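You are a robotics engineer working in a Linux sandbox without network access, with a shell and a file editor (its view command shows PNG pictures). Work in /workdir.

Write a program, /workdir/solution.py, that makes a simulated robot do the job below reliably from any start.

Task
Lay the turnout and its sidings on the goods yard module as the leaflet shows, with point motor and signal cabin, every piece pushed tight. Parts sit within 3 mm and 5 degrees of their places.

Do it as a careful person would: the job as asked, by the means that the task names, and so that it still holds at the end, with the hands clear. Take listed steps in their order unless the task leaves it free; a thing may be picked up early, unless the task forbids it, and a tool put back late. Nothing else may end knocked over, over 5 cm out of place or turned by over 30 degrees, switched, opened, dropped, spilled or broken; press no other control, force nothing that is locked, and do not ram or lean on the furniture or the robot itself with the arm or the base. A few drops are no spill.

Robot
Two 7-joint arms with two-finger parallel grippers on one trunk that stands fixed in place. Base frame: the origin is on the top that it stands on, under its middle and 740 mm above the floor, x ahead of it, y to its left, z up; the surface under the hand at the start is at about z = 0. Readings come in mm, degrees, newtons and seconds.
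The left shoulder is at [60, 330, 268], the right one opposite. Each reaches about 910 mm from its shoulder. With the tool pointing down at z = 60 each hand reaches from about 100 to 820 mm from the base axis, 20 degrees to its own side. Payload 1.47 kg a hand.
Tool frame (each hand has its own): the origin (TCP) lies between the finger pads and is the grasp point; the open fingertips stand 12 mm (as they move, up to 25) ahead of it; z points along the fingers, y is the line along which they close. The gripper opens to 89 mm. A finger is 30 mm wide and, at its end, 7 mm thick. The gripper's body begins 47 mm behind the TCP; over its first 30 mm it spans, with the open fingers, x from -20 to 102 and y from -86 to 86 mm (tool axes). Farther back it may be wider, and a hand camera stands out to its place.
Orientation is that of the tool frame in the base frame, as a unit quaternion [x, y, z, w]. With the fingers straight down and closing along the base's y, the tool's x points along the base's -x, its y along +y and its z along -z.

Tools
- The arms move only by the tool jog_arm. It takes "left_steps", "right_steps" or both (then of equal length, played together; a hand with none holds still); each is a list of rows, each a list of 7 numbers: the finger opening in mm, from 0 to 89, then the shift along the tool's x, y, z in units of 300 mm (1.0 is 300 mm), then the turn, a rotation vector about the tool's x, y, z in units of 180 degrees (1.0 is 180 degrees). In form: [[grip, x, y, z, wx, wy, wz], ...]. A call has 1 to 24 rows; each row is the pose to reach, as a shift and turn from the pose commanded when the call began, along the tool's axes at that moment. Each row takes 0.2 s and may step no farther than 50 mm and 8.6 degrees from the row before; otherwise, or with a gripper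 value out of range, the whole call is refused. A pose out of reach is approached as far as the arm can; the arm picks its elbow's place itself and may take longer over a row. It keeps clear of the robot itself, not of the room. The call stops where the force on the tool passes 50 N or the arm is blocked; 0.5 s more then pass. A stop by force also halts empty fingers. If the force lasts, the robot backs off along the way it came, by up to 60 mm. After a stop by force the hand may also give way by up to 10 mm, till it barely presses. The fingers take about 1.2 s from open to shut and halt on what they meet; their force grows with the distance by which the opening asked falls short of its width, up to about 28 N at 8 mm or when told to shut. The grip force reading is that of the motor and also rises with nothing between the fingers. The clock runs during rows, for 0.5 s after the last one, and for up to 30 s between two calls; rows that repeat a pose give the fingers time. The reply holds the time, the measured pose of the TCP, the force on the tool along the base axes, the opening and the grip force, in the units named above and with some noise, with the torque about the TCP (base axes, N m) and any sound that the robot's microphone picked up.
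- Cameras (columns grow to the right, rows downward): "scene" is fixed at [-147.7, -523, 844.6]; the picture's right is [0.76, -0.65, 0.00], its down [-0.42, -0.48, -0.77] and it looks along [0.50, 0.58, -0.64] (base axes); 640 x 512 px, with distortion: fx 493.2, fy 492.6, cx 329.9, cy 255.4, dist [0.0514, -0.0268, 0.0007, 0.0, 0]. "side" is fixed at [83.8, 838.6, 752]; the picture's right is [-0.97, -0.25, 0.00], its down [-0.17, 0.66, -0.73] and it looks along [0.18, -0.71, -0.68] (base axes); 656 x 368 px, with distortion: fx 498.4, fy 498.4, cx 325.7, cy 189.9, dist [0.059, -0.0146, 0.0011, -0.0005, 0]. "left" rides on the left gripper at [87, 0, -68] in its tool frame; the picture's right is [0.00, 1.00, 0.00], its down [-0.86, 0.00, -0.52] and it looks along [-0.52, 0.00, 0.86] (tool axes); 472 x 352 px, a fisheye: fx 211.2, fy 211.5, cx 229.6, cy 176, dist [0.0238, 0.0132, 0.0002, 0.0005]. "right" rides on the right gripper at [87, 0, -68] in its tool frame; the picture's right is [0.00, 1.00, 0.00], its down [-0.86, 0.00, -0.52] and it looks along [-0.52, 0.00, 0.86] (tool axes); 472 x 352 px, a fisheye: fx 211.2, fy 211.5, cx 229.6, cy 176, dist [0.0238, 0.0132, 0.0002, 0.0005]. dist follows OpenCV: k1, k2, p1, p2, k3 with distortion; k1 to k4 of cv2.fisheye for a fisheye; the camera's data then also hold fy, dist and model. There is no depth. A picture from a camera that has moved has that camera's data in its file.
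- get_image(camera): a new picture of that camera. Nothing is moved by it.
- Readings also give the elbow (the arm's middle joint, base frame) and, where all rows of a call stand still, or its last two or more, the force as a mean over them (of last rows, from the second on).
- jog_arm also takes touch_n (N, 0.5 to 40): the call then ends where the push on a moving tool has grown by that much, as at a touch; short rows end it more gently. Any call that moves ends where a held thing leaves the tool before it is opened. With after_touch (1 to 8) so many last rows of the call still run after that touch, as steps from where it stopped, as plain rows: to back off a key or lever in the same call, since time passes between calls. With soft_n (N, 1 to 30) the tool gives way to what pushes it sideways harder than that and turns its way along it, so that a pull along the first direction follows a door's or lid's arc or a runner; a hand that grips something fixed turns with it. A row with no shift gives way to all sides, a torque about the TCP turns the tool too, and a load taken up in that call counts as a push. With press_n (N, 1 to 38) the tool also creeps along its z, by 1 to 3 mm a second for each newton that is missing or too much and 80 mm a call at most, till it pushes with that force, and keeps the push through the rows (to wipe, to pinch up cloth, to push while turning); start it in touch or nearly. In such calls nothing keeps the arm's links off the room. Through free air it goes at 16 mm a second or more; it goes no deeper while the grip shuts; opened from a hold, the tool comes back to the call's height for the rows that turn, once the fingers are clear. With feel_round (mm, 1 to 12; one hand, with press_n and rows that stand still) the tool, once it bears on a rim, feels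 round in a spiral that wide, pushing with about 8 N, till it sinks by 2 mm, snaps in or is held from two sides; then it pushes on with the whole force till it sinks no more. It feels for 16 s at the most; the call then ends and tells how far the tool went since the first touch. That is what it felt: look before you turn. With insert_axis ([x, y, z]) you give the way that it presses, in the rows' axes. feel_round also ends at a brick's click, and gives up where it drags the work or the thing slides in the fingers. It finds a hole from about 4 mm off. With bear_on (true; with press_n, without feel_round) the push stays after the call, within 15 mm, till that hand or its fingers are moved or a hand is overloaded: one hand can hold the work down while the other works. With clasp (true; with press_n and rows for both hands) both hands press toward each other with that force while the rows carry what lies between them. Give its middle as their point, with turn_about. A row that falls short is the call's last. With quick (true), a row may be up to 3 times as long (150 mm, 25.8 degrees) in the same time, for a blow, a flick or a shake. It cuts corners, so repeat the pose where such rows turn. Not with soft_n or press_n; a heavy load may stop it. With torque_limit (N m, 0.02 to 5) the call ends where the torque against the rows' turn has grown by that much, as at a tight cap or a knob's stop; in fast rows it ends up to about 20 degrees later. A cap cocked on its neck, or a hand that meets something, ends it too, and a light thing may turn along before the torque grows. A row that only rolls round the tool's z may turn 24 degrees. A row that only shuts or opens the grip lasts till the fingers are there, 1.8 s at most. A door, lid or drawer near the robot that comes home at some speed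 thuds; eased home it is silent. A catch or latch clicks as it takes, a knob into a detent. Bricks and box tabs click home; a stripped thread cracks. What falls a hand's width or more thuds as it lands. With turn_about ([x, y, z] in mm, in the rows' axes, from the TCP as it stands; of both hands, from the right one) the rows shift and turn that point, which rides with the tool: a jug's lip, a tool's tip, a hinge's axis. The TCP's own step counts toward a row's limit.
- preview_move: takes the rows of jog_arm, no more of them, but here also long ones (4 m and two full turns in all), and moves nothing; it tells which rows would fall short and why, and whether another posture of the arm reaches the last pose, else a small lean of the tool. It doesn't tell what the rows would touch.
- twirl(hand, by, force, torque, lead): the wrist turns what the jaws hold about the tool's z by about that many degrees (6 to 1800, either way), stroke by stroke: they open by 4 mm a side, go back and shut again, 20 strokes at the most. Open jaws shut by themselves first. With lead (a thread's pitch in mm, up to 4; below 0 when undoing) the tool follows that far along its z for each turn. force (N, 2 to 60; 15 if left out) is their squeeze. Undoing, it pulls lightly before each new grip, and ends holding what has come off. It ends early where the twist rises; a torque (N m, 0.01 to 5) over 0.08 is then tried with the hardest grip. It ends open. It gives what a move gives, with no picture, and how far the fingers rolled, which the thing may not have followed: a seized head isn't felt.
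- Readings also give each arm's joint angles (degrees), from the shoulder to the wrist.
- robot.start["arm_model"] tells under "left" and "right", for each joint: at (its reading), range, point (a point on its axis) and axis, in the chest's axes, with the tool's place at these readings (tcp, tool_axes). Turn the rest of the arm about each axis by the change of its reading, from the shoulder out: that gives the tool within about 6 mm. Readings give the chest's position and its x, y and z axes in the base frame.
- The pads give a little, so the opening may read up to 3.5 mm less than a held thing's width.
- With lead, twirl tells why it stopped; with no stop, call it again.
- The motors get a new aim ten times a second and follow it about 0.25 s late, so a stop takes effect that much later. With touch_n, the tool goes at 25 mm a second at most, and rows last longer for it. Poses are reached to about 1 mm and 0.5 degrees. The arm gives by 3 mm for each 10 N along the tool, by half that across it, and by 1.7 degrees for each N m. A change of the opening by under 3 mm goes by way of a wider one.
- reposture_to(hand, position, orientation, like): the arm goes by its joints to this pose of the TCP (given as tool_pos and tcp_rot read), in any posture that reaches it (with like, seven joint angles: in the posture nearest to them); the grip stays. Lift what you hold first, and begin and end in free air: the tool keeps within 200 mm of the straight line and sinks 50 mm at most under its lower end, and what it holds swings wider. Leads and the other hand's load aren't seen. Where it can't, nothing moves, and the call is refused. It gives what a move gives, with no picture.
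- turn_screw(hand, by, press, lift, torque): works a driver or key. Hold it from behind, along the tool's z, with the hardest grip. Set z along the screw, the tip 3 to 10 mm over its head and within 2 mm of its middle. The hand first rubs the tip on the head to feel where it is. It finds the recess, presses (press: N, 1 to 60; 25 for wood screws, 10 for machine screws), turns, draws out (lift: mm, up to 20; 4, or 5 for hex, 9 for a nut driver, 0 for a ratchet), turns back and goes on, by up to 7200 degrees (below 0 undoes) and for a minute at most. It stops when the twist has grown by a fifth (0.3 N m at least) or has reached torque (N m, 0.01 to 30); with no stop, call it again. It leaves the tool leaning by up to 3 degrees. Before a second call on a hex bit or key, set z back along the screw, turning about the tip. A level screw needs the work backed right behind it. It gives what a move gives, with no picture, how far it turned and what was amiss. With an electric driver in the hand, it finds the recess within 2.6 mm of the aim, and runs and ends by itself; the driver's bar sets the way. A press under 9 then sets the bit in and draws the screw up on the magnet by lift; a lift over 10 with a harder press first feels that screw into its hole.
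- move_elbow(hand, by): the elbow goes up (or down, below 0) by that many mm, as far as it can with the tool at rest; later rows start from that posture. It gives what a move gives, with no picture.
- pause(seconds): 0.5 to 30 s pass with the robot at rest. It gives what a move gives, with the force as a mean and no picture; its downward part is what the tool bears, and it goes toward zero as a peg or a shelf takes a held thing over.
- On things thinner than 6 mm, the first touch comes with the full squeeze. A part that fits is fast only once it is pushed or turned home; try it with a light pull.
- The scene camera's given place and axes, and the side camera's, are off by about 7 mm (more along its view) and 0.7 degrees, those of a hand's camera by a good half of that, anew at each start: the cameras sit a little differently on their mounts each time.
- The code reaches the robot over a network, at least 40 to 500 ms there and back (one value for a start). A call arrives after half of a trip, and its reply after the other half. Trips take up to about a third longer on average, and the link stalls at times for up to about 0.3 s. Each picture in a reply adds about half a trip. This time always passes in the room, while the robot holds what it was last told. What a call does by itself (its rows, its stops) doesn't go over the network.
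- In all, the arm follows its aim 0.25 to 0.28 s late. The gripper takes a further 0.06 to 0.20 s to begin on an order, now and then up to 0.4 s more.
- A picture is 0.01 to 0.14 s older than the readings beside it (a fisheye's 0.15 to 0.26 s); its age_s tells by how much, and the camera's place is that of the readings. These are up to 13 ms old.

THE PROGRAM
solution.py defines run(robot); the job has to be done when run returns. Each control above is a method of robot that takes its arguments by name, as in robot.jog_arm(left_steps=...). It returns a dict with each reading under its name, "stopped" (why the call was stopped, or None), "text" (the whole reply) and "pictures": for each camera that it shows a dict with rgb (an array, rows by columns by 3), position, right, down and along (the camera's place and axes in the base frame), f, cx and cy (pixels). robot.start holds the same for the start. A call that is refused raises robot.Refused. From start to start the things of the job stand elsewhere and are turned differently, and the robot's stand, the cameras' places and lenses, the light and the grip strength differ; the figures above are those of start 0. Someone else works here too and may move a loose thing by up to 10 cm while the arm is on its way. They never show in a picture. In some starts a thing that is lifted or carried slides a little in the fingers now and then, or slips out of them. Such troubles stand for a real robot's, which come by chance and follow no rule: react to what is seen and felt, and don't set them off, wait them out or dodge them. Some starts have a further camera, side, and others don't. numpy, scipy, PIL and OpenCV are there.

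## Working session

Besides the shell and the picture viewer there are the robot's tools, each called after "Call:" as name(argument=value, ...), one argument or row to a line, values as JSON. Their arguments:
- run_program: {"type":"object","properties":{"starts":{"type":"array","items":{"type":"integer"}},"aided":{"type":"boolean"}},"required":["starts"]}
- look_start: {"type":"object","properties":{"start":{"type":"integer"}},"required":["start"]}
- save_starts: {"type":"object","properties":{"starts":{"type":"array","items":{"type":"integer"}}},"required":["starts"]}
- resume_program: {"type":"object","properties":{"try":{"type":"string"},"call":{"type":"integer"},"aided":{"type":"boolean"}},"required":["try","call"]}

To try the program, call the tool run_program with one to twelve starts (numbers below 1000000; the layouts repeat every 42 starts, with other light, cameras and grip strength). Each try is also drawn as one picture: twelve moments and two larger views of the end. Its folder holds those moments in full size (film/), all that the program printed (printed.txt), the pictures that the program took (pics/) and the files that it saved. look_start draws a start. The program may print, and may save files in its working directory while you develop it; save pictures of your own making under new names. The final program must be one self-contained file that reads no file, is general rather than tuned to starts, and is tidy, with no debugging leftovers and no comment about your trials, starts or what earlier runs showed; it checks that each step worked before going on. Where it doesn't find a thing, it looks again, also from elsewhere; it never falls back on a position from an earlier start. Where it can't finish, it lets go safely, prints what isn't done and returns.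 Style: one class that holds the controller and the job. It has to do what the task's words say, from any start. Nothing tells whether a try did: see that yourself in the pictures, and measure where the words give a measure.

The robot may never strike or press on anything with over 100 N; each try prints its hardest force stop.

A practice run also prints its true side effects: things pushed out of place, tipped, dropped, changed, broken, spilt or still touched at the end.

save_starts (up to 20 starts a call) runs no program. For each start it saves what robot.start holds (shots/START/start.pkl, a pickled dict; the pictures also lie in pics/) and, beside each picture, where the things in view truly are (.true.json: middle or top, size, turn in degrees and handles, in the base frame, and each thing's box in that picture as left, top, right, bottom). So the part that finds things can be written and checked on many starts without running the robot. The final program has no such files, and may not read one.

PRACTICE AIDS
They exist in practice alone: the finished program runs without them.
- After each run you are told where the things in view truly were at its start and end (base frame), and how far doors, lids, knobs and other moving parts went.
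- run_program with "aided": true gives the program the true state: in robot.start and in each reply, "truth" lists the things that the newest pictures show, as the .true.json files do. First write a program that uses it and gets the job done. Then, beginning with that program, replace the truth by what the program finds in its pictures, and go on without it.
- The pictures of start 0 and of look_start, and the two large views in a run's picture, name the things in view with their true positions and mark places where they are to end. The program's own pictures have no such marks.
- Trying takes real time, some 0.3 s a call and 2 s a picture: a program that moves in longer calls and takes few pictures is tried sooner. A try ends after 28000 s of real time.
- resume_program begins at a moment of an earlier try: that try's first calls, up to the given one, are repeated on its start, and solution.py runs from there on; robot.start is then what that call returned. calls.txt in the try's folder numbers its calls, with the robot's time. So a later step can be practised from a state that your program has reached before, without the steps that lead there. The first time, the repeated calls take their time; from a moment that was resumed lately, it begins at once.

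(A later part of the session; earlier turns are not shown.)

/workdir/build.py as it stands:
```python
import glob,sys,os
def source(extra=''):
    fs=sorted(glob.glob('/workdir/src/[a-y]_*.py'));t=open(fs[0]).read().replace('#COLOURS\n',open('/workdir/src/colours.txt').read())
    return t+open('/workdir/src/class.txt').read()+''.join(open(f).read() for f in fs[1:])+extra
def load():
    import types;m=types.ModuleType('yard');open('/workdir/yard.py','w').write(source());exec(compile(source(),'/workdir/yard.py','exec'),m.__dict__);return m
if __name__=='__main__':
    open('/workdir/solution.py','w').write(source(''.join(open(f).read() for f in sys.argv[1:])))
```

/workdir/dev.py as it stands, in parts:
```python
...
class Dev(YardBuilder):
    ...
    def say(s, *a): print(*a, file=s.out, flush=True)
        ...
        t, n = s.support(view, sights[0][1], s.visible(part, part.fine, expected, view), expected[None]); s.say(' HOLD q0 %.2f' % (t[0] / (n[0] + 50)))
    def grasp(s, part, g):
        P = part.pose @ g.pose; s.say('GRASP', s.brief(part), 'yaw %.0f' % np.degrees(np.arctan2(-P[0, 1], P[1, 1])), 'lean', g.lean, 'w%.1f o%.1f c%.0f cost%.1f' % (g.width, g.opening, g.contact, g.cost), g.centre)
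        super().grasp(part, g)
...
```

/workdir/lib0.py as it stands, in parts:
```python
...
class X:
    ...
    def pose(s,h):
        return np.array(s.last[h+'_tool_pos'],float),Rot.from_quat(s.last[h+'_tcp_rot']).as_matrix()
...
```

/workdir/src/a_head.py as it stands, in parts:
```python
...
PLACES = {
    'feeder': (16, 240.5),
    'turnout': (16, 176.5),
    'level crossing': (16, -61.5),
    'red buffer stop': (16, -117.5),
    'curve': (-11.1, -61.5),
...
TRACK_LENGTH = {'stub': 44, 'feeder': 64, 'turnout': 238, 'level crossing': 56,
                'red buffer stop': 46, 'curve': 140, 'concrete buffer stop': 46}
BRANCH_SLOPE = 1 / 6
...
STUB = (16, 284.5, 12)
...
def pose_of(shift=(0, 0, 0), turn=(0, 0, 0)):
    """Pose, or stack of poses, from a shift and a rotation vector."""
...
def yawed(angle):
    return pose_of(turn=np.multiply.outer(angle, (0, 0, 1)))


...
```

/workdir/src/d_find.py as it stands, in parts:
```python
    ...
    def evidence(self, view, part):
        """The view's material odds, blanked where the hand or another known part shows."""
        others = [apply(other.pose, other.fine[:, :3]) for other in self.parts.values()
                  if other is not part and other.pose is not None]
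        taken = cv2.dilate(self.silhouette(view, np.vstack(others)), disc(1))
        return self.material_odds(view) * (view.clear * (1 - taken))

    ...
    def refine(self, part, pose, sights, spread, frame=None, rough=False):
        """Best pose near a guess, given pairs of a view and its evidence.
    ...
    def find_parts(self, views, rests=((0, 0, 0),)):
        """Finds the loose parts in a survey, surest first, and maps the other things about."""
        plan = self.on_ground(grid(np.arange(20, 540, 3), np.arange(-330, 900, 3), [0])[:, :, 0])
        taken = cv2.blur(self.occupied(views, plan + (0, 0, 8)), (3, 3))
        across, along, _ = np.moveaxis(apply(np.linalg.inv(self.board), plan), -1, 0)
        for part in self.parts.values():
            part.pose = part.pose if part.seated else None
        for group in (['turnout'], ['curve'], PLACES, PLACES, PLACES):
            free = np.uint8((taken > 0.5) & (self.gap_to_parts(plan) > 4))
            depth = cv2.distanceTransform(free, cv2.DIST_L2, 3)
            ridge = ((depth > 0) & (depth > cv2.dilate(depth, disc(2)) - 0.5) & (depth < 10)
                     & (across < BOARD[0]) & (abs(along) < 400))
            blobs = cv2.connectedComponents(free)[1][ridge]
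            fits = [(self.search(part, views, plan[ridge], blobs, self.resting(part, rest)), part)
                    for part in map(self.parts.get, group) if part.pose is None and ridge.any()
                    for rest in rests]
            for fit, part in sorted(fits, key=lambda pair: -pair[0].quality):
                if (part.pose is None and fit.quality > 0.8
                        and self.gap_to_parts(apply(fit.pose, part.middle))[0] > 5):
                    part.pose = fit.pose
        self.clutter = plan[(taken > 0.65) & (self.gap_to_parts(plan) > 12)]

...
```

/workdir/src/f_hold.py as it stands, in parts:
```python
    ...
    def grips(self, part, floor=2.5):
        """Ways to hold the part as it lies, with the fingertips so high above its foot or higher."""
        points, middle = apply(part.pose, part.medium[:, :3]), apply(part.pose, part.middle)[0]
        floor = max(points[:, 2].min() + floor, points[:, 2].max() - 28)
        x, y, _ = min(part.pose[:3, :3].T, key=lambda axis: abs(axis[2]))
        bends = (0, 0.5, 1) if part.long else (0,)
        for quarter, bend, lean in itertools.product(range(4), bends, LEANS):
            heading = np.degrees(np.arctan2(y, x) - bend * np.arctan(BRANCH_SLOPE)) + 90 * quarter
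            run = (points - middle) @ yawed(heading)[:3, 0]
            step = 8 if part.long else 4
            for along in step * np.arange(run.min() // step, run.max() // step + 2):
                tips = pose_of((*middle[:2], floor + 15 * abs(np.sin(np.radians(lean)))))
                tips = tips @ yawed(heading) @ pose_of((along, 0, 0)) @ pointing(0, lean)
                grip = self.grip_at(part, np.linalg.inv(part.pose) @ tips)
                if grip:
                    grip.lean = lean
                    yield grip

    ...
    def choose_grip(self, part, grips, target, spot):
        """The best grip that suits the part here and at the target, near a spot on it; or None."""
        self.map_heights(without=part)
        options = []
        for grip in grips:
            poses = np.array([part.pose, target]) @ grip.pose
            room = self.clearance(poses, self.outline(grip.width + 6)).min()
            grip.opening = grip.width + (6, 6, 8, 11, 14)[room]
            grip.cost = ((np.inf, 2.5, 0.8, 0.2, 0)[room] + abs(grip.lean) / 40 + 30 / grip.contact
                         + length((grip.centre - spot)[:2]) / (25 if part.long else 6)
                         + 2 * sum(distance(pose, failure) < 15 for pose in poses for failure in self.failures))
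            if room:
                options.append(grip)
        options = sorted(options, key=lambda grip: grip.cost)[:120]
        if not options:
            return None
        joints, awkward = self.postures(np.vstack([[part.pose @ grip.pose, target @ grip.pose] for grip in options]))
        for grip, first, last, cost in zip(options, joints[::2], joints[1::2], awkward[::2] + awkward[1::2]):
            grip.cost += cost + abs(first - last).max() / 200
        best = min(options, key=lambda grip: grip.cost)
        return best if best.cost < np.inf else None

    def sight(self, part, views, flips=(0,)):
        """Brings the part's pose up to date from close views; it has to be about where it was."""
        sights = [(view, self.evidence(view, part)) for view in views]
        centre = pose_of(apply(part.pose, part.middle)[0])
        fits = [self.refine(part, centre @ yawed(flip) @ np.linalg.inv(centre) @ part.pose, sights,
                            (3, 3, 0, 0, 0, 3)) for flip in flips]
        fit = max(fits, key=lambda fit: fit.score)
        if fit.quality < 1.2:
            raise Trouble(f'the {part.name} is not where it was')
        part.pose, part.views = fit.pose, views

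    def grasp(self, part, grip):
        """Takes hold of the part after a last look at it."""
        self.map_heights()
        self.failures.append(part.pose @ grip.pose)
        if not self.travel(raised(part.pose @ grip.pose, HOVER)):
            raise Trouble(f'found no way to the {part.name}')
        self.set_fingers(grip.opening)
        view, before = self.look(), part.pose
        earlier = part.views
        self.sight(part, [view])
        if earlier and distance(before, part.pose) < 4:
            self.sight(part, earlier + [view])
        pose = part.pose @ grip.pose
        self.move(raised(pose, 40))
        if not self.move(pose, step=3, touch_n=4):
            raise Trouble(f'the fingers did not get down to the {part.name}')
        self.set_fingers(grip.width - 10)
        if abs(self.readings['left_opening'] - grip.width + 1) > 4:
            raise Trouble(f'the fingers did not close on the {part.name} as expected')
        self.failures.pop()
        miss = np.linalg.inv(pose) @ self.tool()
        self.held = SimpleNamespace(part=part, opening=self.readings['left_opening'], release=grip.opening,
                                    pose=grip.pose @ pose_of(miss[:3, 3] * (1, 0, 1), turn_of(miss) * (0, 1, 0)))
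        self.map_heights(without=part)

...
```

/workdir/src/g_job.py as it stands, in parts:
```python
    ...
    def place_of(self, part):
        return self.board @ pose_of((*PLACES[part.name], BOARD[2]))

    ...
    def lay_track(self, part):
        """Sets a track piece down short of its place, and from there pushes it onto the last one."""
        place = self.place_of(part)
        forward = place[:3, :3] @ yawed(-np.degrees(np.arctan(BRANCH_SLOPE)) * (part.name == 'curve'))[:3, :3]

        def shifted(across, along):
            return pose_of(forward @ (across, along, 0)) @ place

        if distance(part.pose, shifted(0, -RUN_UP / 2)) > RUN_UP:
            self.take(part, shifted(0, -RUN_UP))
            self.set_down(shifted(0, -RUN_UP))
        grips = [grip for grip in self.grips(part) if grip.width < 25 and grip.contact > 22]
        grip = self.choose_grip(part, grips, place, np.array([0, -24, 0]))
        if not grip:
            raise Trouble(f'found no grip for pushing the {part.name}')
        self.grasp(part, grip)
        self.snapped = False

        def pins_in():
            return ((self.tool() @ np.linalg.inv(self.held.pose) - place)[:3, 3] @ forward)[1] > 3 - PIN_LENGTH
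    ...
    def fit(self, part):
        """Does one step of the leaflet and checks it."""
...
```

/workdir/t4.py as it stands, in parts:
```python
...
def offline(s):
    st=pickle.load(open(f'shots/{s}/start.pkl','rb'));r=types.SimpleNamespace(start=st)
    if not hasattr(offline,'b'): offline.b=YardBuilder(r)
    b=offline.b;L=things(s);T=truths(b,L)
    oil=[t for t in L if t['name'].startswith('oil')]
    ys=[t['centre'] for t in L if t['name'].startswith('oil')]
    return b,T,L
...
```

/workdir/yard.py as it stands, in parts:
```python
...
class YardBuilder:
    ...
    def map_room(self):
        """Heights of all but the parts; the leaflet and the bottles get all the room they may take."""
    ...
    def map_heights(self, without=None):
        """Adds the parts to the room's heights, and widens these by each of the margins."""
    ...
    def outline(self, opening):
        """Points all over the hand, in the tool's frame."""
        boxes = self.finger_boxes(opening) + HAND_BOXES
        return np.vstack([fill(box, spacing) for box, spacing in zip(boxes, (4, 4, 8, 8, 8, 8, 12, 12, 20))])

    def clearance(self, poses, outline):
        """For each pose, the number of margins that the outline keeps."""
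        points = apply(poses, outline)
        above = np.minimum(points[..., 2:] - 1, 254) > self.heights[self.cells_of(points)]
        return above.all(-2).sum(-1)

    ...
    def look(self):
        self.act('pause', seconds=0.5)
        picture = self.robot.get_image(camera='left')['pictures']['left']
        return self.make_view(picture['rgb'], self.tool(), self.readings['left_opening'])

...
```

```bash
cd /workdir && cat > lg.sh <<'E'
#!/bin/bash
# lg.sh run start from-pattern lines [all]
f=runs/$1_start$2/log.txt
if [ -z "$5" ]; then grep -E "^==|GRASP|heard|TROUBLE|touch_n': 1[08]|press_n|fit|HOLD|cpu|!!|FOUND|stopped" $f; else cat $f; fi | sed -E 's/\[ *-?[0-9]+( +-?[0-9]+){6}\]//; s/stopped in row/row/; s/  lies on the row.*//; s/ +/ /g; s/touch_n/t/' | cut -c1-200 | awk "/$3/{p=1} p" | head -$4
E
chmod +x lg.sh; ./lg.sh 016 3 "== point" 40; echo; ./lg.sh 016 8 "== point" 50; grep cpu runs/016*/log.txt
```

```text
== point motor
 fit poi [49, 50] q2.51 s6256 d [-0.4 0.1 0. ] [0. 0. 0.2]
 fit poi [49, 50] q2.27 s5669 d [ 0.4 -0.1 0. ] [ 0. 0. -0.]
GRASP poi(226.3 420.7 -72.7) yaw -73 lean -30 w42.0 o53.0 c18 cost4.3 [-0.9 0. 11.4]
 fit poi [51] q2.48 s4858 d [-0.2 0.5 0. ] [ 0. 0. -0.2]
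 fit poi [49, 50, 51] q2.51 s11052 d [ 0.1 -0.2 0. ] [0. 0. 0.1]
 fit poi [52] q2.67 s7149 d [-1.6 0. 0.5] [-0. -3.5 0. ] off [-1.6 -0.7 22.3] 0.1
 HOLD q0 2.71
 jog 450 {'t': 10} [484.5, 528.0, 43.4] [-0.3 -0.2 7.3] F [0.1, 0.0, 1.6] o 42.1 ['heard: snap', "row 14
 fit poi [53] q2.56 s5072 d [-0.5 0.4 0. ] [0. 0. 0.] off [-0.8 0.1 0. ] 0.1
== signal cabin
 fit sig [54, 55] q2.49 s14030 d [0. 0.2 0. ] [ 0. 0. -0.7]
 fit sig [54, 55] q2.37 s13338 d [ 0. -0.1 0. ] [ 0. 0. -0.6]
GRASP sig(195.8 212.4 16.0) yaw -74 lean 15 w28.0 o42.0 c27 cost2.6 [ 0. 0. 36.8]
 fit sig [56] q2.64 s6076 d [0.2 0.1 0. ] [0. 0. 0.2]
 fit sig [54, 55, 56] q2.55 s20095 d [-0.2 -0.1 0. ] [ 0. 0. -0.2]
 fit sig [57] q0.94 s3921 d [-0. 0. 0.1] [ 0.7 0. -0. ] off [-0.1 -0.2 22.7] 0.2
 HOLD q0 0.91
 jog 482 {'t': 10} [407.9, 570.0, 57.2] [-0.1 0. 7.1] F [0.6, 0.9, -0.1] o 27.5 ['heard: snap', "row 15
 fit sig [58] q2.68 s6149 d [ 0.4 -0.1 0. ] [ 0. 0. -0.1] off [ 0.3 -0.1 0. ] 0.1
cpu 78.901584343

== point motor
 fit poi [49, 50] q2.26 s5867 d [-0.9 1. 0. ] [0. 0. 1.1]
 fit poi [49, 50] q2.12 s5501 d [ 0.9 -1. 0. ] [0. 0. 0.9]
GRASP poi(105.3 579.4 -58.9) yaw -59 lean 0 w42.0 o53.0 c17 cost2.7 [-0. -0. 9.5]
 fit poi [51] q2.26 s3118 d [0.3 0.3 0. ] [ 0. 0. -0.2]
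 fit poi [49, 50, 51] q2.28 s8928 d [-0.3 -0.1 0. ] [0. 0. 0.1]
TROUBLE the fingers did not close on the point motor as expected
FOUND board [439.9 467.3] 0.0 poi(65.8 615.2 -60.9) sig(181.7 503.5 58.5)
== point motor
 fit poi [59, 60] q2.23 s5801 d [-0.5 -0.8 0. ] [0. 0. 0.2]
 fit poi [59, 60] q2.06 s5372 d [0.5 0.8 0. ] [ 0. 0. -0.1]
GRASP poi(64.9 615.2 -60.7) yaw -61 lean 0 w42.0 o53.0 c17 cost2.5 [-0. 0. 9.5]
 fit poi [61] q2.29 s3174 d [-0.3 0.4 0. ] [ 0. 0. -0.3]
 fit poi [59, 60, 61] q2.27 s8965 d [ 0.2 -0.3 0. ] [0. 0. 0.1]
 fit poi [62] q2.57 s6285 d [-1.2 0. 1.9] [-0. -5.3 0. ] off [-0.5 1.3 24.2] 0.0
 HOLD q0 2.54
 jog 514 {'t': 10} [492.7, 628.0, 40.0] [-0.1 -0.1 7. ] F [-0.3, -0.6, 1.0] o 42.0 ['heard: snap', "row 15
 fit poi [63] q2.47 s3446 d [-0.4 0. 0. ] [0. 0. 0.7] off [-0.5 -0. 0. ] 0.6
== signal cabin
 fit sig [64, 65] q2.30 s13381 d [-0.3 0.2 0. ] [ 0. 0. -0.6]
 fit sig [64, 65] q2.24 s12990 d [ 0.4 -0.1 0. ] [ 0. 0. -0.6]
GRASP sig(181.4 503.4 57.9) yaw -122 lean -15 w44.0 o58.0 c27 cost1.8 [-0. -0. 36.6]
 fit sig [66] q1.98 s7211 d [-0.4 -0. 0. ] [0. 0. 0.1]
 fit sig [64, 65, 66] q2.18 s20557 d [ 0.2 -0. 0. ] [ 0. 0. -0.4]
 fit sig [67] q1.91 s10304 d [-1.6 0. -0.8] [-0. -3.6 -0. ] off [-2.7 0.4 21.4] 0.2
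 HOLD q0 1.80
 jog 550 {'t': 10} [409.6, 672.4, 55.8] [-0. -0. 7.1] F [-0.5, -0.9, 1.3] o 43.6 ['heard: snap', "row 16
 fit sig [68] q2.44 s8961 d [-0.1 -0.1 0. ] [0. 0. 0.2] off [-0.1 -0.1 0. ] 0.5
cpu 89.021232451
runs/016_start3/log.txt:cpu 78.901584343
runs/016_start5/log.txt:cpu 91.880622281
runs/016_start7/log.txt:cpu 88.029371018
runs/016_start8/log.txt:cpu 89.021232451
```

View /workdir/runs/016_start8/film.png

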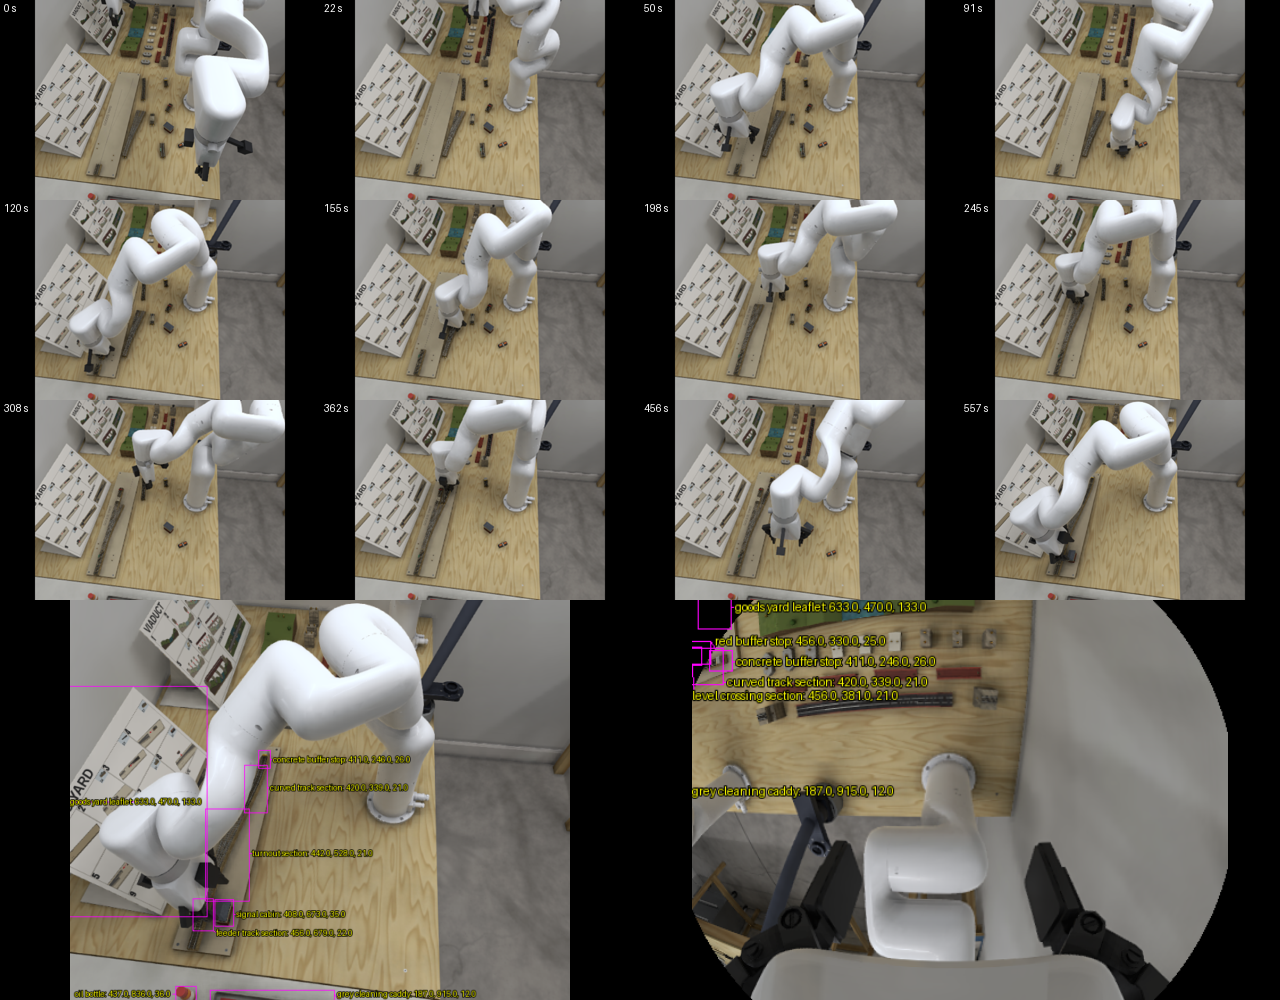

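```bash
cd /workdir && python - <<'E'
p='src/f_hold.py';t=open(p).read()
t=t.replace("grip.lean = lean\n","grip.lean, grip.bend = lean, bend\n")
t=t.replace("if fit.quality < 1.2:","if fit.quality < 0.8:")
t=t.replace('''        self.failures.pop()
        miss =''','''        self.failures.pop()
        self.log_closed(part)
        miss =''')
open(p,'w').write(t)
p='src/g_job.py';t=open(p).read()
t=t.replace("        forward = place[:3, :3] @ yawed(-np.degrees(np.arctan(BRANCH_SLOPE)) * (part.name == 'curve'))[:3, :3]\n","        bend = int(part.name == 'curve')\n        forward = (place @ yawed(-bend * np.degrees(np.arctan(BRANCH_SLOPE))))[:3, :3]\n")
t=t.replace("if grip.width < 25 and grip.contact > 22]","if grip.bend == bend and grip.width < 25 and grip.contact > 20]")
open(p,'w').write(t)
p='src/d_find.py';t=open(p).read()
t=t.replace("np.arange(20, 540, 3)","np.arange(-10, 540, 3)")
open(p,'w').write(t)
p='dev.py';t=open(p).read()
t=t.replace("    def grasp(s","""    def log_closed(s, part):
        if part.views and len(part.views) > 1 or part.name not in TRACK_LENGTH:
            v = s.look(); s.say(' CLOSED'); s.refine(part, part.pose, [(v, s.evidence(v, part))], (3, 3, 0, 0, 0, 3))
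    def grasp(s""")
open(p,'w').write(t)
E
cat > t5.py <<'E'
from t4 import *
b,T,L=offline(0);b.board=pose_of((440,300,0));b.parts['stub'].pose=b.board@pose_of(STUB)
for n in list(PLACES)[:4]: b.parts[n].pose=b.place_of(b.parts[n])
b.map_room();p=b.parts['curve'];pl=b.place_of(p);p.pose=pose_of((-4.3,-26,0))@pl
G=[g for g in b.grips(p) if g.bend==1 and g.width<25 and g.contact>20];b.map_heights(p)
for g in G:
    if g.lean==0 and g.pose[1,0]>0: print(g.centre.round(1),round(g.width,1),round(g.contact),[b.clearance(pl@g.pose,b.outline(g.width+k)) for k in (6,5,4)])
E
python t5.py
```

```text
[ -1.7 -10.    9.3] 22.0 21 [np.int64(0), np.int64(0), np.int64(0)]
[ -2.4 -14.5   9.3] 22.0 28 [np.int64(0), np.int64(0), np.int64(0)]
[ -3.7 -22.    9.3] 22.0 28 [np.int64(0), np.int64(0), np.int64(0)]
[ -5.  -30.1   9.3] 22.0 28 [np.int64(0), np.int64(0), np.int64(0)]
[ -6.4 -38.3   9.3] 22.0 28 [np.int64(0), np.int64(0), np.int64(0)]
[ -7.6 -45.7   9.3] 22.0 28 [np.int64(0), np.int64(0), np.int64(1)]
[ -9.  -54.1   9.3] 22.0 28 [np.int64(1), np.int64(1), np.int64(1)]
[-10.2 -61.    9.3] 22.1 29 [np.int64(1), np.int64(2), np.int64(2)]
[-11.5 -69.5   9.2] 22.4 28 [np.int64(2), np.int64(2), np.int64(2)]
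[-13.  -79.6   9.1] 22.8 23 [np.int64(2), np.int64(2), np.int64(2)]
```

```bash
cd /workdir && sed -i 's/self.outline(grip.width + 6)/self.outline(grip.width + 5)/; s/(6, 6, 8, 11, 14)\[room\]/(5, 5, 7, 11, 14)[room]/' src/f_hold.py && python build.py dev.py
```

```text
(no output)
```

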